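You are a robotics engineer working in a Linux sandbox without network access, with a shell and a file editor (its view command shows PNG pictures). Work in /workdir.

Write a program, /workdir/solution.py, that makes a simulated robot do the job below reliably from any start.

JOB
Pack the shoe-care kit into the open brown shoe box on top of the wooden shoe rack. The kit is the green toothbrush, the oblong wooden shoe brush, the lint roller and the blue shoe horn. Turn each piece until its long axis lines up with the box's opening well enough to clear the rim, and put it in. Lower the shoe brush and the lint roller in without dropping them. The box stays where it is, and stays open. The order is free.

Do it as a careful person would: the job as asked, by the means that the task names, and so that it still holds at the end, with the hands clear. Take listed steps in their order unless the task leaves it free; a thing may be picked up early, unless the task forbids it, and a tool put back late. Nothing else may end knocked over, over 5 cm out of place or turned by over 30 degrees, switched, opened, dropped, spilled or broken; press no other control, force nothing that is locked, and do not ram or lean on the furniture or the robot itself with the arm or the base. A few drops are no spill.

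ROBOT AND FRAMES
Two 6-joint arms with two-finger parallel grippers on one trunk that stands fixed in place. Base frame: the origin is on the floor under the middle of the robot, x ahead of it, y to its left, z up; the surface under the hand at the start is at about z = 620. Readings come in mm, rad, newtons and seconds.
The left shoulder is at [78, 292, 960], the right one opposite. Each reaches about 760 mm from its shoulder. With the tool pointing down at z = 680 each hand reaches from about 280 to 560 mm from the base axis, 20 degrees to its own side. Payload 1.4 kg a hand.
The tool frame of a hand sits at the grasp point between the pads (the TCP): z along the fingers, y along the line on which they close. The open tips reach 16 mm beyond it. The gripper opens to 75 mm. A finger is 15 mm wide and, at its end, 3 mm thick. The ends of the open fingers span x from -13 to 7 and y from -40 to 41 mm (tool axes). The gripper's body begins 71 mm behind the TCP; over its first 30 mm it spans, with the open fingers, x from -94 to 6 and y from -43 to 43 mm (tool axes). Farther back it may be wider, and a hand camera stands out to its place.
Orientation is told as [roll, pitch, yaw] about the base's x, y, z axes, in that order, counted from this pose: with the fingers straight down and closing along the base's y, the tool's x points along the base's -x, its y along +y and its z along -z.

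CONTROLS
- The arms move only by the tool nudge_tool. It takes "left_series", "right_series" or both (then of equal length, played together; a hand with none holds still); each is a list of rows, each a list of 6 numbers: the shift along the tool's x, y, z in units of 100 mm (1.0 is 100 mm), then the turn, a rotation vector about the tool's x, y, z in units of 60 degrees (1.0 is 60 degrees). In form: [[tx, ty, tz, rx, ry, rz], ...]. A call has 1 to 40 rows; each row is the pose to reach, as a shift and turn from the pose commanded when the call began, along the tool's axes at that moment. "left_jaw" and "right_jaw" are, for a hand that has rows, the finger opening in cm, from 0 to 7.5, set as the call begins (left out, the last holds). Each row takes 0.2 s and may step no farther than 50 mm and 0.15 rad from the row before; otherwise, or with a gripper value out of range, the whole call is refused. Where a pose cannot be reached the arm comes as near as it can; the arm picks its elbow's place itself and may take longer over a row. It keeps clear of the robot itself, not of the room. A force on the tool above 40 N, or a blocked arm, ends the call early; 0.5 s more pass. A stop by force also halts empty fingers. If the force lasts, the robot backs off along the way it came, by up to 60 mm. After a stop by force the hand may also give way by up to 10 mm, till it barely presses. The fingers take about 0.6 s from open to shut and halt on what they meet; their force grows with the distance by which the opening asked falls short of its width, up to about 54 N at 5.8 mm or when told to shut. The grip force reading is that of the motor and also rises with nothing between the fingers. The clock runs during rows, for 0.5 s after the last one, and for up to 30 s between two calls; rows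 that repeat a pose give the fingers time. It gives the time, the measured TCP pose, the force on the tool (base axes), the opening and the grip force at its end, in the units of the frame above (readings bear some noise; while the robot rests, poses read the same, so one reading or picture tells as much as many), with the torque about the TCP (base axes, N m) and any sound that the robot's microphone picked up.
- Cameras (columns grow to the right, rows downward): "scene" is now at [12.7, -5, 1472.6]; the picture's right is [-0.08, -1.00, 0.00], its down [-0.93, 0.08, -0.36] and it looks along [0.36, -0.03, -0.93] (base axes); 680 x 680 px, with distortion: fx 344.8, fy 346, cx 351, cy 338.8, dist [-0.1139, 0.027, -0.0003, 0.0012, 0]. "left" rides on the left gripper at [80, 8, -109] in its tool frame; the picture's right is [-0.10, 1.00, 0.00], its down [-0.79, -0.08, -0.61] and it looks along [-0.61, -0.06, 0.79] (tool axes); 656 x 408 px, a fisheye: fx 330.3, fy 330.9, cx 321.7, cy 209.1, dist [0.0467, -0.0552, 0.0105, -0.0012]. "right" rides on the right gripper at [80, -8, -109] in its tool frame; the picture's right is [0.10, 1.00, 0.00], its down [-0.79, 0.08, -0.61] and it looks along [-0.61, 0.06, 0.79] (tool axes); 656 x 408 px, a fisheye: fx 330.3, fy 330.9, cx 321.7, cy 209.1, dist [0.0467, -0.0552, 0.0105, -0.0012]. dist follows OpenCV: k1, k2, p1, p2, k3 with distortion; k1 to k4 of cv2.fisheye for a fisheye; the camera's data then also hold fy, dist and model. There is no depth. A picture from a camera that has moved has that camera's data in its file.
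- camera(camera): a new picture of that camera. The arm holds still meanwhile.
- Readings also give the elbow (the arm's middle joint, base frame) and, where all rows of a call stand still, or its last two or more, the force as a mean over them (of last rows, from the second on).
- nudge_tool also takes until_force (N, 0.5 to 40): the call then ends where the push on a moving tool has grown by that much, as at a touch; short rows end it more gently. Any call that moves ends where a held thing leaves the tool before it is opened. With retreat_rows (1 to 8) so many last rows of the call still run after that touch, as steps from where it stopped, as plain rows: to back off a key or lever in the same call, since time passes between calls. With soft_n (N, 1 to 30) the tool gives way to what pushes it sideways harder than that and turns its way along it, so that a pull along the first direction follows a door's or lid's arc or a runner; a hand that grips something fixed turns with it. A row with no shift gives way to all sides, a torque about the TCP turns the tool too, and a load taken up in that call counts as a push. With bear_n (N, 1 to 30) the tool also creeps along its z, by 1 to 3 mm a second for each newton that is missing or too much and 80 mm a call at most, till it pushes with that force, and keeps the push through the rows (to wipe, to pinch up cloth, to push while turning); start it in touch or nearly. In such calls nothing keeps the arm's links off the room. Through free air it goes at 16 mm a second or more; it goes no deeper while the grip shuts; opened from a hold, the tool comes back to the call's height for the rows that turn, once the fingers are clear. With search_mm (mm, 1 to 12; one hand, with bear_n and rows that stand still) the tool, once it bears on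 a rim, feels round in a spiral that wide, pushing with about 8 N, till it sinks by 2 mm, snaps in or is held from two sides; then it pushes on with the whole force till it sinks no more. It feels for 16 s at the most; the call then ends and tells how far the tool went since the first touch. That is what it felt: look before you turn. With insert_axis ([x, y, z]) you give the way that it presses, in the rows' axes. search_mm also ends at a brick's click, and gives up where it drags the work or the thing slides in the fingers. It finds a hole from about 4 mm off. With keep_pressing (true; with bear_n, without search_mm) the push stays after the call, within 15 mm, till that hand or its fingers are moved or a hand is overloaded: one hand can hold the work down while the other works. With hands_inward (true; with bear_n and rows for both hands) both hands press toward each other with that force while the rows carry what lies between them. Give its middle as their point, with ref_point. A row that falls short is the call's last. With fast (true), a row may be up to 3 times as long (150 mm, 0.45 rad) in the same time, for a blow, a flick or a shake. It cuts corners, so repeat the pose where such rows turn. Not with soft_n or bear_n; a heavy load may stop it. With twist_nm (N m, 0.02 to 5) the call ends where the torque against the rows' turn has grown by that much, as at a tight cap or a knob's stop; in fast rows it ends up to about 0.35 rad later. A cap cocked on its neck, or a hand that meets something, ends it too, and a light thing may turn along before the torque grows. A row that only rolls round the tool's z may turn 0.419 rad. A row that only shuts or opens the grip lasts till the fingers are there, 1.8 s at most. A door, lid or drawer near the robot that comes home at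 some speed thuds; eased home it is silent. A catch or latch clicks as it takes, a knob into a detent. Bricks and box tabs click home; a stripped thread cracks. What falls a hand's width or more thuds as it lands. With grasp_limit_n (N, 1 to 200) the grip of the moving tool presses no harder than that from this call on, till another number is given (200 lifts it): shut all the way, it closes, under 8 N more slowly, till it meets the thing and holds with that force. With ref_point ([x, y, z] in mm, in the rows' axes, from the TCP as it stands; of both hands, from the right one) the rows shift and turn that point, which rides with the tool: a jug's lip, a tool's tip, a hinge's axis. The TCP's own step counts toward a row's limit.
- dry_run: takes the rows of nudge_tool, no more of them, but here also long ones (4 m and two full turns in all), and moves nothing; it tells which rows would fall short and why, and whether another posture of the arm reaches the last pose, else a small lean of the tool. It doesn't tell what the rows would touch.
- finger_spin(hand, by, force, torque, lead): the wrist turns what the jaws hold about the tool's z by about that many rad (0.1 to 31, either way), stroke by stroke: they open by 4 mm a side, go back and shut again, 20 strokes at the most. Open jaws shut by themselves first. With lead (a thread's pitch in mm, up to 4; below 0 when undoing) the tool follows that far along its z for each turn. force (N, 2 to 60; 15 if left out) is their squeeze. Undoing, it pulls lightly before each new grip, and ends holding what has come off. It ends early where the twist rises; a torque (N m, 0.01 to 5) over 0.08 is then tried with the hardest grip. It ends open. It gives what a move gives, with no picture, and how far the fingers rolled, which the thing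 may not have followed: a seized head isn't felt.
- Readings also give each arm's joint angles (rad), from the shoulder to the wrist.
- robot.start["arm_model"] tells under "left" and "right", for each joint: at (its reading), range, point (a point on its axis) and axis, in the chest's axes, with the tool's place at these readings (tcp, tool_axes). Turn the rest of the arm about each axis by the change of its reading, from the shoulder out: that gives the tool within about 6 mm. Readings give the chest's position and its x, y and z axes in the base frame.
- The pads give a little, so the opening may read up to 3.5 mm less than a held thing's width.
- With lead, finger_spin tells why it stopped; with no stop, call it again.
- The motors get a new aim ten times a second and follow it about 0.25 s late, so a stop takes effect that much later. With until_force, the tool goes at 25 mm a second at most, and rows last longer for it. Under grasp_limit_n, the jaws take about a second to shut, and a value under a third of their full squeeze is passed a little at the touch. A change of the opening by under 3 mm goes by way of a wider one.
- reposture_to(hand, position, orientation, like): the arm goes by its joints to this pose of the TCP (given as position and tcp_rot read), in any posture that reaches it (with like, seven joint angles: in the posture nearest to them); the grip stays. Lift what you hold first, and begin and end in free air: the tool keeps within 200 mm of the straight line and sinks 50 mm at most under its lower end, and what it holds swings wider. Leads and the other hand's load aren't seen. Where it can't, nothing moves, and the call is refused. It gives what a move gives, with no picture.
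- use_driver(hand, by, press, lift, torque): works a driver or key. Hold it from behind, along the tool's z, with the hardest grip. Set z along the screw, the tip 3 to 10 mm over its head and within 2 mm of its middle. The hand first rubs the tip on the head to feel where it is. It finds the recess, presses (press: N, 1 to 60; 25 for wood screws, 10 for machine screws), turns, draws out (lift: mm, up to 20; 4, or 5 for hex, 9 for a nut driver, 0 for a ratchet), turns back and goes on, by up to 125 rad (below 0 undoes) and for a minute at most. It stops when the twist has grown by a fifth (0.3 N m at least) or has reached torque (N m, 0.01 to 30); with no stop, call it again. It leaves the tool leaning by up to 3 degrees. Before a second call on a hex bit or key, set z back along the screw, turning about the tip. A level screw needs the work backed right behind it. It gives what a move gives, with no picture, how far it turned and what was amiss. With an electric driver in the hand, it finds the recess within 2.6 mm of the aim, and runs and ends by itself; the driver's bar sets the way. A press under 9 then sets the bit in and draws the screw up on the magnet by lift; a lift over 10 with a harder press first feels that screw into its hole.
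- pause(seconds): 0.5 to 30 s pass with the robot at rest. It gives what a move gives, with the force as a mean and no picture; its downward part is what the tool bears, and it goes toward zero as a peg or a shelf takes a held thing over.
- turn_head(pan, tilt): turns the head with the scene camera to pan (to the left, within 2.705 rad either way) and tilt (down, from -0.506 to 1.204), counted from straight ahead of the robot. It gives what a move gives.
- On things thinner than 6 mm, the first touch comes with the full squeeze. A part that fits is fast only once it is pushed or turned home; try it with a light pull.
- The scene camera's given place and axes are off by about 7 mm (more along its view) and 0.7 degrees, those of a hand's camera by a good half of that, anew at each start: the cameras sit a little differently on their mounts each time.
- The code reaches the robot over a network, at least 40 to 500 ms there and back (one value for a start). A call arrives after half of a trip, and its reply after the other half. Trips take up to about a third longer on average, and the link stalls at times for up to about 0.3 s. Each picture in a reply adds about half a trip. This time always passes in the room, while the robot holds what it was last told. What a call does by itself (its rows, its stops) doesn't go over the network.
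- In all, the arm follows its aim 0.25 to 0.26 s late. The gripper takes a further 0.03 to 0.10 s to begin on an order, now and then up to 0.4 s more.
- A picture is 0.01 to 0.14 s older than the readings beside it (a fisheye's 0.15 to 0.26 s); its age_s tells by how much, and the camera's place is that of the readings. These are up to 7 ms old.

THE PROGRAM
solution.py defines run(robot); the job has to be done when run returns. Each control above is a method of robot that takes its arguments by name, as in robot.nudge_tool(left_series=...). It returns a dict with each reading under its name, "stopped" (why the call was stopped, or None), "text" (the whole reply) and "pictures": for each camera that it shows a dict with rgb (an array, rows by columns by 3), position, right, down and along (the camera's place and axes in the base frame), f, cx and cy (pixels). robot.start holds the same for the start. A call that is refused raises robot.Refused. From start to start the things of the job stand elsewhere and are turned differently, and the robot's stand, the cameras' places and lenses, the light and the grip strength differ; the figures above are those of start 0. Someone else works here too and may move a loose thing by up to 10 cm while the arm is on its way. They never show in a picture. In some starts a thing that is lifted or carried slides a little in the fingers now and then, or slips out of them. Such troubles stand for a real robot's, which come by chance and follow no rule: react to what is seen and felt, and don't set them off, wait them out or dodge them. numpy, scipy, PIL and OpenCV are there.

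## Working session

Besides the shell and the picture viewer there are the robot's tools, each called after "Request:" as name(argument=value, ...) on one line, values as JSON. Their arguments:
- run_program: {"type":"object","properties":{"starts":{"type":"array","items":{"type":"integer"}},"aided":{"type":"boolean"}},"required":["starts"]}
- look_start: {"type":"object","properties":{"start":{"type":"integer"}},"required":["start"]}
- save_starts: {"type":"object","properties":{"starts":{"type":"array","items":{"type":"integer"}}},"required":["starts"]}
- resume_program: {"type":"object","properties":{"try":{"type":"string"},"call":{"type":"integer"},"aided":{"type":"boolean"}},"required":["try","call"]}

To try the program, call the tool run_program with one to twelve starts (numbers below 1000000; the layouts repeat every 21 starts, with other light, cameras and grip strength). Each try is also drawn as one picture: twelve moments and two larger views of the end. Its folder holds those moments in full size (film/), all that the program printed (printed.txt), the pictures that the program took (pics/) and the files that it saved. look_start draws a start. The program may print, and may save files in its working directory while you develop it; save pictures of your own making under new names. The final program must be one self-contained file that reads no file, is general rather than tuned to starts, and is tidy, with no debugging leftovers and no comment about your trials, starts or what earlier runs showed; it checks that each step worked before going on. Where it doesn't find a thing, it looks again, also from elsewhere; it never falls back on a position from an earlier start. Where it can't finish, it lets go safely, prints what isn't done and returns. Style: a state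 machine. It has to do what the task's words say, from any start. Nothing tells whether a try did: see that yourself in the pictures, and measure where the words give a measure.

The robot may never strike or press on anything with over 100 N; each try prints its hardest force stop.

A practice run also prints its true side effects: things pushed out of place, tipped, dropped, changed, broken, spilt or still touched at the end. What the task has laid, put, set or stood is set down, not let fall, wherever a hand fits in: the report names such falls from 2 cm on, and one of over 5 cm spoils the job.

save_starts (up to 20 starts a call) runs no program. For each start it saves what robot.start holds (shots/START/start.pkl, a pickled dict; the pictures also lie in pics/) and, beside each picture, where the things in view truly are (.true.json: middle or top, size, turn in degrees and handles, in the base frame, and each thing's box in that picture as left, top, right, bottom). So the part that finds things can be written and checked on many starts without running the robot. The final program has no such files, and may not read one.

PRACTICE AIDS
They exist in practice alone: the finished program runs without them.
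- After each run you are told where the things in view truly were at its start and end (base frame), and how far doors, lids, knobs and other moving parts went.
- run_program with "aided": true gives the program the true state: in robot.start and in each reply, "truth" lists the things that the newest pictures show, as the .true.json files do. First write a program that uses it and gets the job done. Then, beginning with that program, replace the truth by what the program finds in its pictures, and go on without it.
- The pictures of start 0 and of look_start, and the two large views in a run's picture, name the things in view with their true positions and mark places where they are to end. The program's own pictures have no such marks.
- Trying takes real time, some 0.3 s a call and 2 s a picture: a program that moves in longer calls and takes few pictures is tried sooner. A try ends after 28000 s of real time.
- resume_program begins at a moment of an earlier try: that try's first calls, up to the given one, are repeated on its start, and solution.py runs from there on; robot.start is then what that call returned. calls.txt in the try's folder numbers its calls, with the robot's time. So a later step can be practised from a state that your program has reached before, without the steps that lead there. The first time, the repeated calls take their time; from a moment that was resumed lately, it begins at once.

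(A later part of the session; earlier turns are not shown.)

```bash
cd /workdir && cat dev/p1.py
```

```text
"""Pack the shoe-care kit into the open shoe box on the shoe rack.

Outline models of the rack, the box and the four pieces are fitted to the pictures. The same fits
calibrate each hand, whose true pose differs from its readings. Grips, places in the box and the
ways between them are planned against a model of the hand, and a state machine carries them out.

Lengths are in mm and angles in rad. A pose is a 4 x 4 matrix; a twist is a shift and a rotation
vector, both along the base axes.
"""
import copy
import enum
import itertools
from dataclasses import dataclass

import cv2
import numpy as np
from scipy.spatial.transform import Rotation

DEG = np.pi / 180
TOP = 620.0                                 # height of the rack's top
RACK_HALF = np.array([161.0, 375.0])
BOX_HALF = np.array([154.5, 94.5])
BOX_HEIGHT = 116.5
CARD = 2.5                                  # thickness of the box's walls and floor
FLOOR, RIM = TOP + CARD, TOP + BOX_HEIGHT
UP = np.array([0.0, 0.0, 1.0])
FINGERS_DOWN = np.diag([-1.0, 1.0, -1.0, 1.0])
LIKELY, CERTAIN = 0.48, 0.66                # degrees of support in a picture


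# ---------------------------------------------------------------------------------------- poses

def pose_of(position=(0, 0, 0), turn=(0, 0, 0)):
    """The pose, or stack of poses, with this position and rotation vector."""
    position, turn = np.broadcast_arrays(np.array(position, float), np.array(turn, float))
    pose = np.tile(np.eye(4), position.shape[:-1] + (1, 1))
    rotations = Rotation.from_rotvec(turn.reshape(-1, 3).copy()).as_matrix()
    pose[..., :3, :3] = rotations.reshape(position.shape + (3,))
    pose[..., :3, 3] = position
    return pose


def shifted(pose, shift):
    pose = pose.copy()
    pose[..., :3, 3] += shift
    return pose


def twisted(pose, twist, pivot=None):
    """The pose turned about the pivot (its own origin if there is none), then shifted."""
    pivot = pose[:3, 3] if pivot is None else pivot
    return pose_of(pivot + twist[:3], twist[3:]) @ shifted(pose, -pivot)


def twist_between(start, end):
    turn = Rotation.from_matrix(end[:3, :3] @ start[:3, :3].T).as_rotvec()
    return np.r_[end[:3, 3] - start[:3, 3], turn]


def carry(pose, points):
    """Points given in the frame of a pose, or of each of a stack of poses, in the outer frame."""
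    return points @ np.swapaxes(pose[..., :3, :3], -1, -2) + pose[..., None, :3, 3]


def local(pose, points):
    return (points - pose[:3, 3]) @ pose[:3, :3]


def heading(pose):
    return np.arctan2(pose[..., 1, 0], pose[..., 0, 0])


def unit(vectors):
    return vectors / (np.linalg.norm(vectors, axis=-1, keepdims=True) + 1e-12)


def ramp(values, zero_at, one_at):
    return np.clip((values - zero_at) / (one_at - zero_at), 0, 1)


def play(shift, turn, axes=np.eye(3)):
    """Twists that span a pose's uncertainty: these shifts along, and turns about, the given axes."""
    twists = np.kron(np.eye(2), axes) * np.r_[shift, turn]
    return twists[:, np.r_[shift, turn] > 0]


def flat_play(shift, turn):
    return play([shift, shift, 0], [0, 0, turn])


HEAD_SWAY = play([6, 6, 8], [0.5 * DEG] * 3)


# --------------------------------------------------------------------------------------- shapes

@dataclass(eq=False)
class Shape:
    """A thing as a list of convex parts, each a colour cue with its corner points."""
    name: str
    parts: list
    spacing: float = 4.0                    # between the samples on its outline

    def __post_init__(self):
        self.points = np.vstack([corners for _, corners in self.parts])

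    def placed(self, pose):
        return [carry(pose, corners) for _, corners in self.parts]

    def lying(self, pose, surface=TOP):
        """The pose raised or lowered until the thing rests on the surface."""
        lowest = carry(pose, self.points)[..., 2].min(axis=-1)
        return shifted(pose, np.multiply.outer(surface - lowest, UP))


def slab(half, *heights):
    return np.array([[x * half[0], y * half[1], z] for z in heights for x in (-1, 1) for y in (-1, 1)])


def tube(*stations):
    """Elliptic rings along x, each given as x, half width, bottom and top."""
    angles = np.arange(16) * np.pi / 8
    return np.array([[x, half * np.cos(a), (low + high + (high - low) * np.sin(a)) / 2]
                     for x, half, low, high in stations for a in angles])


def rod(*stations):
    """Round rings along x, each given as x and radius."""
    return tube(*[(x, radius, -radius, radius) for x, radius in stations])


def trough(*stations):
    """Hollow sections along x, each given as x, half width, bottom and the height of the edges."""
    return np.array([[x, half * s, low + (high - low) * s * s]
                     for x, half, low, high in stations for s in (-1, -0.6, 0, 0.6, 1)])


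def oblong(*levels):
    """Level outlines of the shoe brush, each given as its height and its inset from the full size."""
    angles = np.linspace(-np.pi / 2, np.pi / 2, 9)
    return np.array([[end * (55.5 + (27 - inset) * np.cos(a)), (25 - inset) * np.sin(a), z]
                     for z, inset in levels for end in (-1, 1) for a in angles])


def fingers(opening):
    """The two fingers in the tool frame, as the hand's camera sees them."""
    def section(side, z, back, front, thickness):
        return [[back, side * opening / 2, z], [front, side * opening / 2, z],
                [back, side * (opening / 2 + 0.6 * thickness), z],
                [front, side * (opening / 2 + thickness), z]]
    sections = [(16, -4, 6.4, 2.7), (-13, -25.5, 8, 6.8), (-49.5, -58, 7.7, 22.3), (-62, -70, 7.7, 22.3)]
    return Shape("fingers", [("steel", np.array(sum((section(side, *s) for s in part), [])))
                             for side in (-1, 1) for part in (sections[:2], sections[1:])], 2.0)


RACK = Shape("rack", [("wood", slab(RACK_HALF, 0))], 8.0)
BOX = Shape("shoe box", [("card", slab(BOX_HALF, BOX_HEIGHT)), ("brown", slab(BOX_HALF, 0, BOX_HEIGHT))], 7.0)
BRUSH = Shape("shoe brush", [
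    ("block", oblong((-1, 1), (2, 0), (13, 0), (18, 2.5), (21, 7))),
    ("black", oblong((-21, 7), (-14, 3), (-1, 3)))])
ROLLER = Shape("lint roller", [
    ("white", rod((9, 25.5), (108, 25.5))),
    ("grey", rod((-109.5, 2), (-107.5, 7.4), (-103, 11.6), (-96, 14), (-70, 15.4), (-48, 14.4), (-20, 11))),
    ("grey", rod((-20, 11), (8.5, 14.3)))])
HORN = Shape("shoe horn", [
    ("blue", trough((-95, 13, -8, -3), (-90, 19.5, -8, 2), (-80, 23.5, -8, 7), (-60, 24.5, -8, 8),
                    (-30, 22.5, -8, 5), (0, 19, -8, 1), (40, 14.3, -8, -2))),
    ("blue", trough((40, 14.3, -8, -2), (78, 11.5, -8, -4), (90, 7.5, -8, -5), (95, 2, -8, -6)))])
TOOTHBRUSH = Shape("toothbrush", [
    ("green", tube((-70, 6.8, -8.5, 1), (-35, 7.4, -8.5, 2), (0, 5.5, -8, 0.5))),
    ("pale", tube((-95, 2.5, -6, -2), (-90, 5.5, -8, 0), (-70, 6.8, -8.5, 1))),
    ("pale", tube((0, 5.5, -8, 0.5), (52, 3.3, -7, -1))),
    ("pale", tube((52, 3.3, -7, -1), (68, 6, -8, 7), (90, 6, -8, 7), (95, 3, -7, -1)))], 3.0)


# --------------------------------------------------------------------------------------- vision

def camera_pose(picture):
    pose = pose_of(picture["position"])
    axes = np.array([picture["right"], picture["down"], picture["along"]], float).T
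    pose[:3, :3] = Rotation.from_matrix(axes).as_matrix()
    return pose


def sample(image, pixels):
    """The image's values at these pixels, zero outside it."""
    flat = pixels.reshape(-1, 2).astype(np.float32)
    grid = np.vstack([flat, np.zeros((1024 - len(flat) % 1024, 2), np.float32)]).reshape(-1, 1024, 2)
    values = cv2.remap(image, grid[..., 0], grid[..., 1], cv2.INTER_LINEAR)
    return values.reshape((-1,) + image.shape[2:])[:len(flat)].reshape(pixels.shape[:-1] + image.shape[2:])


class View:
    """A picture with the pose of its camera and with what is known to hide things in it."""

    def __init__(self, picture, pose):
        self.picture, self.pose = picture, pose
        self.box, self.sure = None, False
        logs = np.log(cv2.GaussianBlur(picture["rgb"].astype(np.float32), (0, 0), 0.8) + 4)
        red, green, blue = np.moveaxis(logs, 2, 0)
        self.tones = np.dstack([logs.mean(axis=2), red - blue, green - (red + blue) / 2])
        self.contrast = self.tones * np.float32([1, 1.3, 2])
        self.free = np.zeros(red.shape, np.float32)
        self.free[3:-3, 3:-3] = 1
        if picture["model"] == "fisheye":
            rows, columns = np.indices(red.shape)
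            self.free[np.hypot(columns - picture["cx"], rows - picture["cy"]) > 1.04 * picture["f"]] = 0
        self.cues = {}

    def pixels(self, points):
        x, y, z = np.moveaxis(local(self.pose, points), -1, 0)
        k, radius = self.picture["dist"], np.hypot(x, y) + 1e-9
        angle = np.minimum(np.arctan2(radius, z), 1.2)
        if self.picture["model"] == "fisheye":
            scale = angle * np.polyval([k[3], k[2], k[1], k[0], 1], angle ** 2) / radius
            x, y = x * scale, y * scale
        else:
            x, y = x * np.tan(angle) / radius, y * np.tan(angle) / radius
            square = x * x + y * y
            scale = np.polyval([k[4], k[1], k[0], 1], square)
            x, y = (x * scale + 2 * k[2] * x * y + k[3] * (square + 2 * x * x),
                    y * scale + 2 * k[3] * x * y + k[2] * (square + 2 * y * y))
        return np.stack([self.picture["cx"] + self.picture["f"] * x,
                         self.picture["cy"] + self.picture["fy"] * y], axis=-1)

    def shows(self, points):
        """Which points are in the picture and hidden neither by the hand nor by a wall of the box."""
        shown = sample(self.free, self.pixels(points)) > 0.9
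        if self.box is not None:
            start = local(self.box, points)
            ray = local(self.box, self.pose[:3, 3]) - start
            for axis, side in itertools.product((0, 1), (-1, 1)):
                share = (side * BOX_HALF[axis] - start[..., axis]) / (ray[..., axis] + 1e-9)
                hit = start + share[..., None] * ray
                shown &= ~((share * np.linalg.norm(ray, axis=-1) > 5) & (share < 1)
                           & (np.abs(hit[..., 1 - axis]) < BOX_HALF[1 - axis] + 3)
                           & (hit[..., 2] < BOX_HEIGHT + 3))
        return shown

    def without(self, things, margin=3):
        """A copy of the view in which these parts, each a set of corner points, are masked out."""
        hidden = np.zeros(self.free.shape, np.uint8)
        for corners in things:
            points = hull_samples(self.pose[:3, 3], corners, 3.0)[0]
            cv2.fillPoly(hidden, [self.pixels(points).round().astype(np.int32)], 1)
        view = copy.copy(self)
        view.free = self.free * (cv2.dilate(hidden, np.ones((2 * margin + 1,) * 2)) == 0)
        return view

    def wood_tone(self, rack):
        """The colour of the rack's top in this picture, or None if too little of it shows."""
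        grid = np.mgrid[-150:151:5, -365:366:5, 0:1].reshape(3, -1).T
        points = carry(rack, grid)
        if self.box is not None:
            points = points[(np.abs(local(self.box, points)[:, :2]) > BOX_HALF + 15).any(axis=1)]
        tones = sample(self.tones, self.pixels(points[self.shows(points)]))
        if len(tones) < 600:
            return None
        return np.median(tones[tones[:, 1] > np.percentile(tones[:, 1], 70) - 0.15], axis=0)

    def set_cues(self, wood):
        """Rate each pixel from 0 to 1 for each colour, judged against the tone of the rack's wood."""
        light, warm, green = np.moveaxis(self.tones - np.float32(wood), 2, 0)
        plain = ramp(warm, -0.16, -0.28) * ramp(warm, -0.75, -0.6) * ramp(green, 0.14, 0.07)
        brown = ramp(warm, -0.3, -0.17)
        self.cues = {
            "blue": ramp(warm, -0.55, -0.8),
            "green": ramp(green, 0.08, 0.18) * ramp(warm, 0.05, -0.1),
            "white": plain * ramp(light, -0.4, 0.1),
            "pale": ramp(warm, -0.1, -0.25) * ramp(warm, -0.75, -0.6) * ramp(light, -0.8, -0.4),
            "grey": plain * ramp(light, -1.2, -0.8) * ramp(light, 0.6, 0.4),
            "black": ramp(light, -0.4, -0.9),
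            "steel": ramp(light, 0.2, -0.2),
            "wood": brown * ramp(light, -1.1, -0.7),
            "block": brown * ramp(light, -1.3, -0.9) * (1 - 0.8 * ramp(light, -0.15, -0.03)),
            "card": brown * (0.6 + 0.4 * ramp(green, 0.0, 0.05)),
            "brown": brown,
        }


def hull_samples(eye, corners, spacing):
    """Evenly spread points round a convex part's silhouette, with its directions there."""
    spots = (corners[:, :2] - eye[:2]) / np.maximum(eye[2] - corners[:, 2:], 2)
    order = cv2.convexHull(spots.astype(np.float32), returnPoints=False).ravel()
    ring = corners[np.r_[order, order[0]]]
    sides = np.diff(ring, axis=0)
    way = np.r_[0, np.cumsum(np.linalg.norm(sides, axis=1))]
    marks = np.arange(spacing / 2, way[-1], spacing)
    side = np.searchsorted(way, marks) - 1
    directions = unit(sides[side])
    return ring[side] + directions * (marks - way[side])[:, None], directions, spots[order]


@dataclass
class Outline:
    """The visible samples of a thing's outline: place, pixel, outward normal and colour inside."""
    points: np.ndarray
    pixels: np.ndarray
    normals: np.ndarray
    cues: np.ndarray
    shown: float                            # share of the whole outline that is visible


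def outline(view, shape, pose):
    eye = view.pose[:3, 3]
    parts = [(cue, carry(pose, corners)) for cue, corners in shape.parts]
    parts.sort(key=lambda part: np.linalg.norm(part[1].mean(axis=0) - eye))
    hulls = [hull_samples(eye, corners, shape.spacing) for _, corners in parts]
    points, directions = (np.vstack([hull[i] for hull in hulls]) for i in (0, 1))
    owner = np.repeat(np.arange(len(parts)), [len(hull[0]) for hull in hulls])
    cues = np.array([cue for cue, _ in parts] + [""])

    def flat(at):
        return (at[:, :2] - eye[:2]) / np.maximum(eye[2] - at[:, 2:], 2)

    def nearest_part(spots):
        found = np.full(len(spots), len(parts))
        for number in reversed(range(len(parts))):
            ring = hulls[number][2]
            sides, rays = np.roll(ring, -1, axis=0) - ring, spots[:, None] - ring
            found[(sides[:, 0] * rays[..., 1] >= sides[:, 1] * rays[..., 0]).all(axis=1)] = number
        return found

    spots = flat(points)
    outward = unit(flat(points + 0.1 * directions) - spots) @ [[0, -1], [1, 0]]
    outward *= 0.7 / np.maximum(eye[2] - points[:, 2:], 2)
    edge = (nearest_part(spots - outward) == owner) & (cues[nearest_part(spots + outward)] != cues[owner])
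    keep = edge & view.shows(points)
    points, directions = points[keep], directions[keep]
    pixels = view.pixels(points)
    normals = unit(view.pixels(points + 0.1 * directions) - pixels) @ [[0, 1], [-1, 0]]
    return Outline(points, pixels, normals, cues[owner[keep]], keep.sum() / max(edge.sum(), 1))


def edge_profiles(view, line, reach):
    """How much each spot along each sample's normal looks like that outline, from 0 to 1."""
    steps = np.arange(-np.ceil(reach) - 1.5, np.ceil(reach) + 1.6, 0.5)
    across = line.pixels[:, None] + steps[:, None] * line.normals[:, None]
    along = line.normals[:, None] @ [[0, -1], [1, 0]]
    tones = sum(sample(view.contrast, across + k * along) for k in (-3, -1.5, 0, 1.5, 3)) / 5
    jump = np.linalg.norm(tones[:, 6:] - tones[:, :-6], axis=-1)
    jump = (jump / np.where(line.cues == "block", 0.07, 0.125)[:, None]) ** 1.5
    inside = np.zeros_like(jump)
    for cue in set(line.cues):
        mine = line.cues == cue
        inside[mine] = sample(view.cues[cue], across[mine, :-6] - 0.5 * line.normals[mine, None])
    clear = sample(view.free, across[:, 3:-3])
    return steps[3:-3], jump / (jump + 1) * (0.1 + 0.9 * inside) * clear


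def fringe(view, pose):
    """How clearly the shoe brush's bristles show as a dark band, which a shadow lacks, from 0 to 1."""
    line = outline(view, BRUSH, pose)
    bristles, block = line.cues == "black", line.cues == "block"
    if bristles.sum() < 6 or not block.any():
        return 0.35
    steps = np.arange(-3, 6.1, 0.5)
    light = sample(view.tones, line.pixels[:, None] + steps[:, None] * line.normals[:, None])[..., 0]
    beside = np.minimum(light[bristles][:, steps > 2].max(axis=1), np.median(light[block, 0]))
    depths = beside - light[bristles][:, steps < 1.5].min(axis=1)
    return ramp(np.sort(depths)[-8:].mean(), 0.15, 0.5)


def support(view, shape, pose, strict=False):
    """How well the picture bears out the thing at this pose, from 0 to 1, and how much of it shows.

    Judged strictly, its first colour has to be borne out by itself as well. Bristles that lie
    under their block hardly show, and count for little.
    """
    line = outline(view, shape, pose)
    if len(line.points) == 0:
        return 0.0, 0.0
    best = edge_profiles(view, line, 1)[1].max(axis=1)
    weights = np.where((line.cues == "black") & (pose[2, 2] > 0.7), 0.3, 1.0)
    score = best @ weights / (weights.sum() + 3)
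    if strict:
        main = best[line.cues == shape.parts[0][0]]
        score = min(score, 1.3 * main.sum() / (len(main) + 2))
    return score, line.shown


def pixel_rates(view, line, pivot):
    """How far each sample moves along its normal for each unit of a twist about the pivot."""
    rates = np.stack([((view.pixels(line.points + step) - line.pixels) * line.normals).sum(axis=1) / 0.01
                      for step in 0.01 * np.eye(3)], axis=1)
    return np.hstack([rates, np.cross(line.points - pivot, rates)])


def best_offset(steps, profiles, rates):
    """The parameters, drawn ever closer from their prior, that lay the outlines best on edges."""
    draws = np.random.default_rng(0)
    rows = np.arange(len(profiles))[:, None]
    centre, spread = np.zeros(rates.shape[1]), 1.2 * np.eye(rates.shape[1])
    for blur in (0.08, 0.05, 0.03, 0.02, 0.01):
        soft = cv2.GaussianBlur(profiles, (0, 1), max(1.0, blur * len(steps) / 2))
        trials = centre + draws.standard_normal((1500, len(centre))) @ spread.T
        columns = np.clip(2 * (rates @ trials.T - steps[0]), 0, len(steps) - 1).round().astype(int)
        merit = soft[rows, columns].mean(axis=0) - 0.003 * (trials ** 2).sum(axis=1)
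        best = trials[np.argsort(-merit)[:30]]
        centre = best[:10].mean(axis=0)
        spread = np.linalg.cholesky(1.3 * np.cov(best.T) + 1e-4 * np.eye(len(centre)))
    return centre


def fit(view, bodies, sway=np.zeros((6, 0)), pivot=np.zeros(3), wide=False):
    """Fit outlines to a picture, moving each (shape, pose, play) and, by its sway, the camera.

    The view's pose is updated. Returns the fitted poses, and the camera's parameters (in units of
    its sway) with their covariance. A wide fit first searches the whole range of the play.
    """
    camera = view.pose
    ends = np.cumsum([sway.shape[1]] + [twists.shape[1] for _, _, twists in bodies])
    spans = [slice(a, b) for a, b in zip(ends, ends[1:])]
    state, certainty = np.zeros(ends[-1]), np.eye(ends[-1])

    def current_poses():
        view.pose = twisted(camera, sway @ state[:ends[0]], pivot)
        return [twisted(pose, twists @ state[span]) for (_, pose, twists), span in zip(bodies, spans)]

    distance = np.linalg.norm(bodies[0][1][:3, 3] - camera[:3, 3])
    zoom = min(view.picture["f"] / distance, 1.6)
    for millimetres in ([None] if wide else []) + [9, 6, 4, 2.5, 2, 2]:
        lines, blocks = [], []
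        for (shape, _, twists), span, pose in zip(bodies, spans, current_poses()):
            lines.append(outline(view, shape, pose))
            block = np.zeros((len(lines[-1].points), len(state)))
            block[:, :ends[0]] = -pixel_rates(view, lines[-1], pivot) @ sway
            block[:, span] = pixel_rates(view, lines[-1], pose[:3, 3]) @ twists
            blocks.append(block)
        rates = np.vstack(blocks)
        if len(rates) < 8:
            break
        if millimetres is None:
            reach = np.clip(2.5 * np.linalg.norm(rates, axis=1).mean(), 6, 70)
        else:
            reach = max(2.0, millimetres * zoom)
        found = [edge_profiles(view, line, reach) for line in lines if len(line.points)]
        steps, profiles = found[0][0], np.vstack([profile for _, profile in found])
        if millimetres is None:
            state = best_offset(steps, profiles, rates)
            continue
        picks = (profiles * np.exp(-0.25 * (steps / reach) ** 2)).argmax(axis=1)
        gaps, strength = steps[picks], profiles[np.arange(len(picks)), picks]
        change = np.zeros(len(state))
        for _ in range(4):
            weights = strength ** 2 / (1 + ((gaps - rates @ change) / (0.35 * reach)) ** 2) / 3
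            certainty = rates.T @ (weights[:, None] * rates) + np.eye(len(state))
            change = np.linalg.solve(certainty, rates.T @ (weights * gaps) - state)
        state = state + change
    return current_poses(), state[:ends[0]], np.linalg.inv(certainty)[:ends[0], :ends[0]]


def edge_field(image):
    """The strength and direction of the edges in an image, as a vector at twice their angle."""
    dx, dy = (cv2.Sobel(image, -1, k, 1 - k).reshape(image.shape[:2] + (-1,)) for k in (1, 0))
    return np.dstack([(dx * dx - dy * dy).sum(axis=2), 2 * (dx * dy).sum(axis=2)])


def likely_poses(view, shape, lie, surface, region, count, headings=None):
    """Poses of the thing in this lie, its middle in the region (frame and half size), best first.

    The picture is laid flat at the height of each colour of the thing and matched with its plan.
    """
    frame, half = region
    lie = shape.lying(lie, surface)
    cell = 6.0 if shape in (RACK, BOX) else 3.0
    margin = int(np.linalg.norm(shape.points[:, :2], axis=1).max() / cell) + 6
    xs, ys = (cell * np.arange(-int(h / cell) - margin, int(h / cell) + margin + 1) for h in half)
    ground = carry(frame, np.stack(np.meshgrid(xs, ys, [0.0], indexing="ij"), axis=-1)[:, :, 0])
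    layers = []
    for cue in dict.fromkeys(cue for cue, _ in shape.parts):
        parts = [carry(lie, corners) for colour, corners in shape.parts if colour == cue]
        ground[..., 2] = np.vstack(parts)[:, 2].mean()
        pixels, shown = view.pixels(ground), view.shows(ground)
        colour = sample(view.cues[cue], pixels) * shown
        if not layers:
            edges = cv2.GaussianBlur(edge_field(sample(view.contrast, pixels)), (0, 0), 0.8)
            edges *= shown[..., None] / (np.linalg.norm(edges, axis=2, keepdims=True) + 0.06)
        layers.append((parts, colour))

    headings = np.arange(0, 360, 7.5) * DEG if headings is None else headings
    merits = []
    for angle in headings:
        merit, turn = 0, pose_of(turn=angle * UP)
        for number, (parts, colour) in enumerate(layers):
            body = np.zeros((2 * margin + 1,) * 2, np.uint8)
            for corners in parts:
                cells = (carry(turn, corners)[:, 1::-1] / cell + margin) * 8
                cv2.fillConvexPoly(body, cv2.convexHull(cells.round().astype(np.int32)), 1, shift=3)
            halo = cv2.dilate(body, np.ones((9, 9))) - cv2.dilate(body, np.ones((3, 3)))
            plan = np.float32(body / body.sum() - 0.7 * halo / halo.sum())
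            merit += cv2.filter2D(colour, -1, plan) * (0.5 if number else 1.0)
            if number == 0:
                border = edge_field(cv2.GaussianBlur(np.float32(body), (0, 0), 0.8))
                border /= np.linalg.norm(border, axis=2).sum()
                merit += 1.5 * sum(cv2.filter2D(edges[..., k], -1, border[..., k]) for k in (0, 1))
        merits.append(merit[margin:-margin, margin:-margin])
    merits = np.array(merits)

    poses = []
    for _ in range(count):
        k, i, j = np.unravel_index(merits.argmax(), merits.shape)
        poses.append(frame @ pose_of([xs[i + margin], ys[j + margin], -frame[2, 3]], headings[k] * UP) @ lie)
        alike = np.cos(headings - headings[k]) > np.cos(20 * DEG)
        merits[alike, max(i - 5, 0):i + 6, max(j - 5, 0):j + 6] = -np.inf
    return poses


@dataclass
class Sighting:
    pose: np.ndarray = None
    score: float = 0.0
    shown: float = 0.0

    @property
    def rank(self):
        """The score, with a bonus for sightings that don't rely on parts being hidden."""
        return self.score + 0.25 * self.shown


def sighting(view, shape, guess, twists, expected=False):
    """The thing as it shows near a guess. Where it is expected, the fit is wide and judged leniently."""
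    (pose,), _, _ = fit(view, [(shape, guess, twists)], wide=expected)
    score, shown = support(view, shape, pose, strict=not expected)
    return Sighting(pose, score * (0.4 + 0.6 * ramp(shown, 0.05, 0.3)), shown)


def best_of(sightings):
    return max(sightings, key=lambda seen: seen.rank, default=Sighting())


def masked_view(picture, mount, opening):
    """A hand camera's picture, placed as if the tool stood at the origin, with the hand masked out."""
    rail = slab([60, 70], -60, -100) - [53, 0, 0]
    hand = fingers(opening).placed(FINGERS_DOWN) + [carry(FINGERS_DOWN, rail)]
    return View(picture, FINGERS_DOWN @ mount).without(hand, 5)


def fitted_mount(picture, mount, opening):
    """The camera's true place on the hand, from where the fingers show, and the support for it."""
    view = View(picture, FINGERS_DOWN @ mount)
    view.free[int(picture["cy"] + 0.25 * picture["f"]):] = 0
    shape = fingers(opening)
    middles = view.pixels(carry(FINGERS_DOWN, np.array([[0, s * (opening / 2 + 4), -40] for s in (-1, 1)])))
    view.set_cues(sample(view.tones, middles).mean(axis=0) + [0.5, 0, 0])
    fit(view, [(shape, FINGERS_DOWN, np.zeros((6, 0)))], play([5, 3.5, 6], [0, 0, 0]), wide=True)
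    return FINGERS_DOWN @ view.pose, support(view, shape, FINGERS_DOWN)[0]
```

```bash
cd /workdir && cat dev/p2.py dev/p3.py
```

```text
# ------------------------------------------------------------------------------------------ arms

FRICTION = np.array([0.17, 0.65, 0.4, 0.32, 0.32, 0.28]) * DEG     # a joint trails its command so far
TOUCH = 7.0                                 # a hand that is held back so far touches something


def stance_of(pose):
    """A tool pose as position, lean from the vertical (a level rotation vector) and spin."""
    axis = np.cross(-UP, pose[:3, 2])
    lean = unit(axis) * np.arctan2(np.linalg.norm(axis), -pose[2, 2])
    return np.r_[pose[:3, 3], lean[:2], heading(pose_of(turn=-lean) @ pose @ FINGERS_DOWN)]


def tool_pose(stances):
    stances = np.array(stances, float)
    lean, spin = stances[..., 3:] * [1, 1, 0], stances[..., 3:] * UP
    return pose_of(stances[..., :3], lean) @ pose_of(turn=spin) @ FINGERS_DOWN


def way_through(poses, step):
    """Tool poses from the first of these through the others, a row's step apart."""
    marks = np.array([stance_of(pose) for pose in poses])
    sides = np.diff(marks, axis=0)
    turns = np.linalg.norm(sides[:, 3:5], axis=1) + np.abs(sides[:, 5])
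    way = np.r_[0, np.cumsum(np.maximum(np.linalg.norm(sides[:, :3], axis=1) / step, turns / 0.12) + 1e-6)]
    rows = np.linspace(0, way[-1], int(way[-1]) + 2)[1:]
    return tool_pose(np.stack([np.interp(rows, way, column) for column in marks.T], axis=1))


def drawn_back(pose, distance):
    """The tool pose moved back along its fingers."""
    return shifted(pose, -distance * pose[..., :3, 2])


def raised(pose, height):
    """The pose lifted to this height, unless it is higher already."""
    return shifted(pose, np.multiply.outer(np.maximum(height - pose[..., 2, 3], 0), UP))


class Linkage:
    """An arm's inverse kinematics in closed form: a turret, three parallel joints and a wrist."""

    def __init__(self, model, chest):
        joints = [0, 1, 3, 4, 5, 6]
        turret, shoulder, elbow, knuckle, fifth, sixth = np.array(model["point"])[joints] + chest
        axis = unit(np.array(model["axis"][5]))
        wrist = fifth + axis * ((sixth - fifth) @ axis)
        self.limits = np.array(model["range"])[joints]
        self.turret = np.r_[turret[:2], shoulder[2]]
        self.lengths = np.linalg.norm(np.diff([self.turret, shoulder, elbow, knuckle, wrist], axis=0), axis=1)
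        self.kink = model["at"][3] - np.arccos(unit(elbow - shoulder) @ unit(knuckle - elbow))
        self.wrist = np.array(model["tool_axes"]) @ (wrist - chest - model["tcp"])

    def solve(self, poses):
        """For each tool pose: the reach left to spare, a point on each joint's axis, and the axes."""
        offset, upper, fore, link = self.lengths
        tool_x, tool_z = poses[..., :3, 0], poses[..., :3, 2]
        wrist = carry(poses, self.wrist[None])[..., 0, :]
        out = unit((wrist - self.turret) * [1, 1, 0])
        across = np.cross(UP, out)

        def dot(a, b):
            return (a * b).sum(axis=-1)

        def pointing(angle):
            return np.sin(angle)[..., None] * out + np.cos(angle)[..., None] * UP

        slope = np.arctan2(dot(tool_z, out), tool_z[..., 2]) % (2 * np.pi)
        shoulder, knuckle = self.turret + offset * out, wrist - link * pointing(slope)
        span = knuckle - shoulder
        bend = np.arccos(np.clip((dot(span, span) - upper ** 2 - fore ** 2) / (2 * upper * fore), -1, 1))
        dip = (np.arctan2(dot(span, out), span[..., 2])
               - np.arctan2(fore * np.sin(bend), upper + fore * np.cos(bend)))
        fifth = pointing(slope - np.pi / 2)
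        angles = np.stack([-np.arctan2(out[..., 1], out[..., 0]), dip, bend + self.kink,
                           slope - dip - bend - self.kink, np.arccos(-dot(tool_z, across)),
                           np.arctan2(dot(np.cross(fifth, tool_x), tool_z), -dot(fifth, tool_x))], axis=-1)
        room = np.minimum(angles - self.limits[:, 0], self.limits[:, 1] - angles).min(axis=-1)
        spare = np.minimum(upper + fore - np.linalg.norm(span, axis=-1), 200 * (room - 0.06))
        points = [self.turret + 0 * out, shoulder, shoulder + upper * pointing(dip), knuckle, wrist, wrist]
        axes = [0 * out - UP, across, across, across, fifth, -tool_z]
        return spare, np.stack(points, axis=-2), np.stack(axes, axis=-2)


class Arm:
    """One arm with its camera. Goals are true poses, which differ from the readings.

    That difference is estimated as an offset of each joint plus a twist, and kept up to date from
    the camera's pictures by a Kalman filter.
    """

    def __init__(self, robot, name):
        self.robot, self.name = robot, name
        self.side = 1 if name == "left" else -1
        self.linkage = Linkage(robot.start["arm_model"][name], np.array(robot.start["chest position"]))
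        self.take(robot.start)
        self.command = self.looked_from = self.reading
        self.trail = np.zeros(6)            # of each joint behind its command, by friction
        self.sag = np.zeros(6)              # the rest of the twist from the reading to the command
        self.mount = np.linalg.inv(self.reading) @ camera_pose(robot.start["pictures"][name])
        self.errors = np.zeros(12)
        self.doubt = np.diag(np.r_[np.array([0.7, 0.7, 0.9, 2, 2, 2]) * DEG, 7, 7, 3, [0.5 * DEG] * 3] ** 2)
        self.wood = None                    # the rack's tone to this camera, known once calibrated
        self.mounted = self.parked = False

    def take(self, reply):
        """Take in a reply's readings, and tell whether its call went through without a stop."""
        turn = Rotation.from_euler("xyz", reply[self.name + "_tcp_rot"]).as_rotvec()
        self.reading = pose_of(reply[self.name + "_position"], turn) @ FINGERS_DOWN
        self.opening = reply[self.name + "_width"]
        if reply.get("stopped"):
            self.command, self.trail, self.sag = self.reading, np.zeros(6), np.zeros(6)
        return not reply.get("stopped")

    def joint_rates(self, pose):
        _, points, axes = self.linkage.solve(pose)
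        return np.hstack([np.cross(axes, pose[:3, 3] - points), axes]).T

    def error_rates(self, pose):
        return np.hstack([self.joint_rates(pose), np.eye(6)])

    @property
    def pose(self):
        return twisted(self.reading, self.error_rates(self.reading) @ self.errors)

    def solve(self, poses):
        """The linkage's solution for true tool poses."""
        spare, points, axes = self.linkage.solve(shifted(poses, -self.errors[6:9]))
        return spare, points + self.errors[6:9], axes

    def reading_for(self, goal):
        reading = goal
        for _ in range(2):
            reading = twisted(goal, -self.error_rates(reading) @ self.errors)
        return reading

    def sway(self):
        """The twists that span the doubt about the true pose, which grows as the arm moves."""
        moved = np.linalg.norm(twist_between(self.looked_from, self.reading) / ([150] * 3 + [0.7] * 3))
        self.doubt[6:, 6:] += np.diag(np.r_[[1.8] * 3, [0.45 * DEG] * 3] ** 2) * min(0.15 + moved, 1.5)
        self.looked_from = self.reading
        rates = self.error_rates(self.reading)
        return np.linalg.cholesky(rates @ self.doubt @ rates.T)

    def learn(self, sway, found, covariance):
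        """Take in what a fit found for the camera, in units of the sway."""
        gain = self.doubt @ self.error_rates(self.reading).T @ np.linalg.inv(sway).T
        self.errors += gain @ found
        self.doubt -= gain @ (np.eye(6) - covariance) @ gain.T

    def follow(self, way):
        """Command these poses row by row. Returns whether that went through without a stop."""
        self.parked = False
        for first in range(0, len(way), 30):
            poses = way[first:first + 30]
            rows = np.linalg.inv(self.command) @ poses
            turns = Rotation.from_matrix(rows[:, :3, :3]).as_rotvec()
            series = np.hstack([rows[:, :3, 3] / 100, turns / (60 * DEG)]).tolist()
            try:
                reply = self.robot.nudge_tool(**{self.name + "_series": series + series[-1:]})
            except self.robot.Refused:
                return False
            if not self.take(reply):
                return False
            self.command = poses[-1]
        return True

    def steer(self, goals, step):
        """Follow a way through these true poses, leading each joint by as much as it will trail."""
        last, commands = self.reading, [self.command]
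        for goal in way_through([self.pose, *goals], 8.0):
            reading = self.reading_for(goal)
            rates = self.joint_rates(reading)
            turns = np.linalg.pinv(rates) @ twist_between(last, reading)
            self.trail = np.clip(self.trail + 3 * turns, -FRICTION, FRICTION)
            commands.append(twisted(reading, rates @ self.trail + self.sag))
            last = reading
        return self.follow(way_through(commands, step))

    def miss(self, goal):
        return np.linalg.norm(self.pose[:3, 3] - goal[:3, 3])

    def move(self, *goals, step=30.0, within=12.0):
        """Go through the goals in free air, and tell whether the last one was reached."""
        for _ in range(3):
            if not self.steer(goals, step) or self.miss(goals[-1]) > 30:
                return False
            self.sag = twist_between(self.reading, self.command) - self.joint_rates(self.reading) @ self.trail
            if self.miss(goals[-1]) < within:
                return True
            goals = goals[-1:]
        return self.miss(goals[-1]) < within + 5

    def feel_to(self, goal, stage=20.0):
        """Go straight to the goal in short stages, and tell whether nothing held the hand back."""
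        ahead = unit(goal[:3, 3] - self.pose[:3, 3])
        for number, mark in enumerate(way_through([self.pose, goal], stage)):
            before = self.pose[:3, 3]
            if not self.steer([mark], 12.0):
                return False
            behind, progress = (mark[:3, 3] - self.pose[:3, 3]) @ ahead, (self.pose[:3, 3] - before) @ ahead
            if behind > 2 * TOUCH or (number > 0 and behind > TOUCH and progress < 0.5 * stage):
                return False
        return True

    def touch_down(self, goal):
        """Sink towards the goal and beyond till the hand touches. Returns its height over the goal."""
        self.feel_to(shifted(goal, -20 * UP), 5.0)
        return self.pose[2, 3] - goal[2, 3]

    def ease_off(self):
        """Stop pressing on what the hand touches."""
        self.trail = np.zeros(6)
        self.follow(way_through([self.command, twisted(self.reading, self.sag)], 10.0))

    def set_jaw(self, opening):
        """Open or shut the fingers, and tell whether no stop has halted them."""
        jaw = {self.name + "_jaw": float(np.clip(opening / 10, 0, 7.5))}
        return self.take(self.robot.nudge_tool(**{self.name + "_series": [[0.0] * 6] * 2}, **jaw))

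    def picture(self):
        return self.robot.camera(camera=self.name)["pictures"][self.name]

    def fit_mount(self):
        """Find the camera's true place on the hand from the open fingers, unless that is done."""
        if not self.mounted:
            mount, score = fitted_mount(self.picture(), self.mount, self.opening)
            self.mounted = score > 0.7
            if self.mounted:
                self.mount = mount


# ----------------------------------------------------------------------------------------- scene

@dataclass(eq=False)
class Piece:
    """A piece of the kit: how it may be gripped, and what is known of it."""
    shape: Shape
    bulk: list                              # balls that fill it, each as x and radius
    grips: tuple                            # first, best and last x at which to grip it
    sections: list                          # each as x, width and how far the hand may lean across it
    tip_height: float                       # of the fingertips over the surface, 0 for a flat piece
    lies: tuple = (0,)                      # quarter turns about its length in which it may lie
    contrast: float = 0.1                   # added to its support in the box; negative if it is card-coloured
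    pose: np.ndarray = None
    packed: bool = False
    missed: bool = False                    # whether the fingers have missed it or lost it
    tries: int = 0

    def __post_init__(self):
        stations, radii = np.array(self.bulk, float).T
        self.centres, self.radii = np.outer(stations, [1, 0, 0]), radii
        self.middle = np.average(self.centres, axis=0, weights=radii ** 2)[None]
        self.name, self.tall = self.shape.name, self.tip_height > 0

    def width(self, stations):
        return np.interp(stations, *np.array(self.sections).T[[0, 1]])

    def roll_limit(self, stations):
        return np.interp(stations, *np.array(self.sections).T[[0, 2]])

    def settled(self, pose, surface):
        """The pose in which it comes to lie when it is let go in this pose on the surface."""
        roll = np.arctan2(pose[2, 1], pose[2, 2])
        quarters = max(self.lies, key=lambda quarters: np.cos(quarters * np.pi / 2 - roll))
        level = pose_of(pose[:3, 3], heading(pose) * UP) @ pose_of(turn=[quarters * np.pi / 2, 0, 0])
        return self.shape.lying(level, surface)


def kit():
    """The pieces in the order of packing: the flat ones first, since the others may rest on them."""
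    return [
        Piece(HORN, [(-74, 23), (-52, 24), (-28, 22), (-4, 19), (20, 17), (42, 14), (64, 12), (85, 10)],
              (-65, -35, 30), [(-60, 49, 0.21), (-30, 45, 0.175), (0, 38, 0.13), (40, 29, 0.09)], 0),
        Piece(TOOTHBRUSH, [(x, 7) for x in range(-88, 89, 16)],
              (-65, -30, 15), [(-35, 14.5, 0.33), (0, 11, 0.33), (50, 7, 0.33)], 0),
        Piece(ROLLER, [(-96, 14), (-72, 15), (-48, 14), (-24, 12), (0, 14), (30, 26), (59, 26), (88, 26)],
              (-85, -45, -25), [(-70, 29, 0.78), (-48, 28, 0.78), (-20, 23, 0.78)], 11),
        Piece(BRUSH, [(x, 25) for x in (-57, -34, -11, 11, 34, 57)],
              (-35, 0, 35), [(0, 50, 0.28)], 16, (0, 1, 2, 3), -0.17)]


def beyond(frame, half, points):
    """How far points lie outside a level rectangle; negative inside it."""
    gaps = np.abs(local(frame, points)[..., :2]) - half
    return np.linalg.norm(np.maximum(gaps, 0), axis=-1) + np.minimum(gaps.max(axis=-1), 0)


class Scene:
    """Where the rack, the box and the pieces are, kept up to date from the pictures."""

    def __init__(self):
        self.rack = self.box = None
        self.pieces = kit()

    def find_box(self, view):
        view.box = None
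        guesses = likely_poses(view, BOX, np.eye(4), TOP, (self.rack, RACK_HALF - 50), 6,
                               np.arange(0, 180, 5) * DEG)
        seen = best_of(sighting(view, BOX, guess, flat_play(8, 3 * DEG)) for guess in guesses)
        if seen.score > 0.52:
            self.box = seen.pose
        view.box = self.box
        return self.box is seen.pose

    def head_view(self, picture):
        """The scene camera's picture, set against the rack and the box; None if they aren't found."""
        view = View(picture, camera_pose(picture))
        ahead = pose_of([450, 0, TOP])
        wood = view.wood_tone(ahead)
        if wood is None:
            return None
        view.set_cues(wood)
        if self.rack is None:
            guesses = likely_poses(view, RACK, np.eye(4), TOP, (ahead, [150, 150]), 3,
                                   np.arange(-6, 7, 3) * DEG)
            seen = best_of(sighting(view, RACK, guess, flat_play(15, 2 * DEG), True) for guess in guesses)
            self.rack = seen.pose
            if seen.score < 0.4 or not self.find_box(view):
                self.rack = None
                return None
            rack_play = flat_play(15, 0.7 * DEG)
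        else:
            rack_play = flat_play(0, 0)
            fit(view, [(RACK, self.rack, rack_play)], HEAD_SWAY, view.pose[:3, 3], wide=True)
            if not self.find_box(view):
                return None
        view.set_cues(view.wood_tone(self.rack))
        bodies = [(RACK, self.rack, rack_play), (BOX, self.box, flat_play(10, 2 * DEG))]
        (self.rack, self.box), _, _ = fit(view, bodies, HEAD_SWAY, view.pose[:3, 3])
        view.box = self.box
        return view

    def hand_view(self, arm, held=None):
        """A new picture of the arm's camera, set against the rack and the box, which calibrates the arm.

        With held, a piece and its pose in the tool frame, that piece is left out of the fit.
        The view's `sure` tells whether the rack and the box showed where they should.
        """
        view = masked_view(arm.picture(), arm.mount, arm.opening)
        view.pose, view.box = arm.pose @ arm.mount, self.box
        first = arm.wood is None
        wood = view.wood_tone(self.rack) if first else arm.wood
        if wood is None:
            return view
        view.set_cues(wood)
        clear = view.without(held[0].shape.placed(arm.pose @ held[1]), 10) if held else copy.copy(view)
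        sway, start, pivot = arm.sway(), view.pose, arm.pose[:3, 3]
        rack = (RACK, self.rack, flat_play(0, 0))

        def borne_out(shape, pose):
            score, shown = support(clear, shape, pose)
            return score > 0.42 or (shown < 0.15 and not first)

        for _ in range(2):
            clear.pose, clear.box = start, self.box
            (_, box), found, covariance = fit(clear, [rack, (BOX, self.box, flat_play(2, 0.5 * DEG))],
                                              sway, pivot, wide=True)
            if borne_out(BOX, box):
                view.sure = borne_out(RACK, self.rack) or support(clear, BOX, box)[1] > 0.5
                break
            clear.pose = start
            fit(clear, [rack], sway, pivot, wide=True)
            if not self.find_box(clear):
                break
        if view.sure:
            arm.learn(sway, found, covariance)
            view.pose = arm.pose @ arm.mount
            view.box = self.box = box
            if first:
                arm.wood = view.wood_tone(self.rack)
        return view

    def in_box(self, piece, pose):
        return beyond(self.box, BOX_HALF, carry(pose, piece.centres)).max() < 0

    def plausible(self, piece, pose):
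        """Whether the piece could lie so: on the rack, and not through a wall of the box."""
        gaps = beyond(self.box, BOX_HALF, carry(pose, piece.centres))
        return ((gaps.min() > 0 or gaps.max() < 0) and (np.abs(gaps) - piece.radii).min() > -9
                and beyond(self.rack, RACK_HALF, carry(pose, piece.middle))[0] < 6)

    def uncluttered(self, view, piece):
        """The view without the box and the other pieces, whose edges could pass for this one's."""
        others = [other for other in self.pieces if other is not piece and other.pose is not None]
        parts = [part for other in others for part in other.shape.placed(other.pose)]
        return view.without(parts + BOX.placed(self.box), 1)

    def track(self, view, piece):
        """Whether the piece shows about where it is thought to be; its pose is then updated."""
        if not view.cues:
            return False
        inside = self.in_box(piece, piece.pose)
        view = view if inside else self.uncluttered(view, piece)
        twists = play([7, 7, 5 * inside], [0, 0, 4 * DEG])
        best = sighting(view, piece.shape, piece.pose, twists, expected=True)
        best.score += 0.04
        for slide in (-80, -60, -40, -20, 20, 40, 60, 80):
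            seen = sighting(view, piece.shape, best.pose @ pose_of([slide, 0, 0]), twists)
            if seen.score > best.score and seen.shown > 0.7 * best.shown and self.plausible(piece, seen.pose):
                best = seen
        if best.score + inside * piece.contrast > LIKELY and self.plausible(piece, best.pose):
            piece.pose = best.pose
        return piece.pose is best.pose

    def search(self, view, piece, inside=False):
        """The best sighting of the piece anywhere on the rack, or else in the box."""
        best = Sighting()
        if not view.cues:
            return best
        view = view if inside else self.uncluttered(view, piece)
        surface, region = (FLOOR + 4, (self.box, BOX_HALF - 10)) if inside else (TOP, (self.rack, RACK_HALF))
        twists = play([7, 7, 5 * inside], [0, 0, 4 * DEG])
        for quarters in piece.lies:
            guesses = likely_poses(view, piece.shape, pose_of(turn=[quarters * np.pi / 2, 0, 0]),
                                   surface, region, 14)
            for guess in guesses:
                seen = sighting(view, piece.shape, guess, twists)
                if piece.shape is BRUSH and not (inside or quarters):
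                    seen.score *= 0.72 + 0.45 * fringe(view, seen.pose)
                seen.score += inside * piece.contrast - 0.06 * bool(quarters)
                if self.plausible(piece, seen.pose) and self.in_box(piece, seen.pose) == inside:
                    best = best_of([best, seen])
            if best.score > CERTAIN:
                break
        return best

    def held_pose(self, view, piece, tool, held):
        """The pose in the tool frame at which the picture shows the held piece; None if it doesn't."""
        if not view.cues:
            return None
        view.cues["block"] = view.cues["brown"]         # the hand's shadow may make it very dark

        def fitted(slide, droop):
            guess = tool @ pose_of([slide, 0, 0], [0, droop, 0]) @ held
            twists = play([10, 1.5, 2.5], [0, 7 * DEG, 1.5 * DEG], tool[:3, :3])
            twists[:3] += np.cross(twists[3:].T, guess[:3, 3] - tool[:3, 3]).T      # turns about the pads
            (pose,), _, _ = fit(view, [(piece.shape, guess, twists)], wide=True)
            score, shown = support(view, piece.shape, pose)
            slip = twist_between(np.eye(4), np.linalg.inv(held @ np.linalg.inv(pose) @ tool))
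            return Sighting(pose, score - min(np.abs(slip) @ [0.002, 0, 0.006, 0, 0.2, 0], 0.2), shown)

        down = -np.sign(carry(held, piece.middle)[0, 0])        # the way in which its weight turns it
        small = [(0, 0), (-20, 0), (20, 0), (0, -0.3), (0, 0.3), (-40, 0), (40, 0)]
        large = itertools.product((-20, 0, 20), down * np.array([-0.6, 0.3, 0.55, 0.8, 1.05, 1.3, 1.55]))
        best = Sighting()
        for slips in (small, large):
            best = best_of([best] + [fitted(*slip) for slip in slips])
            if best.score > CERTAIN:
                break
        return np.linalg.inv(tool) @ best.pose if best.score > 0.35 else None
```

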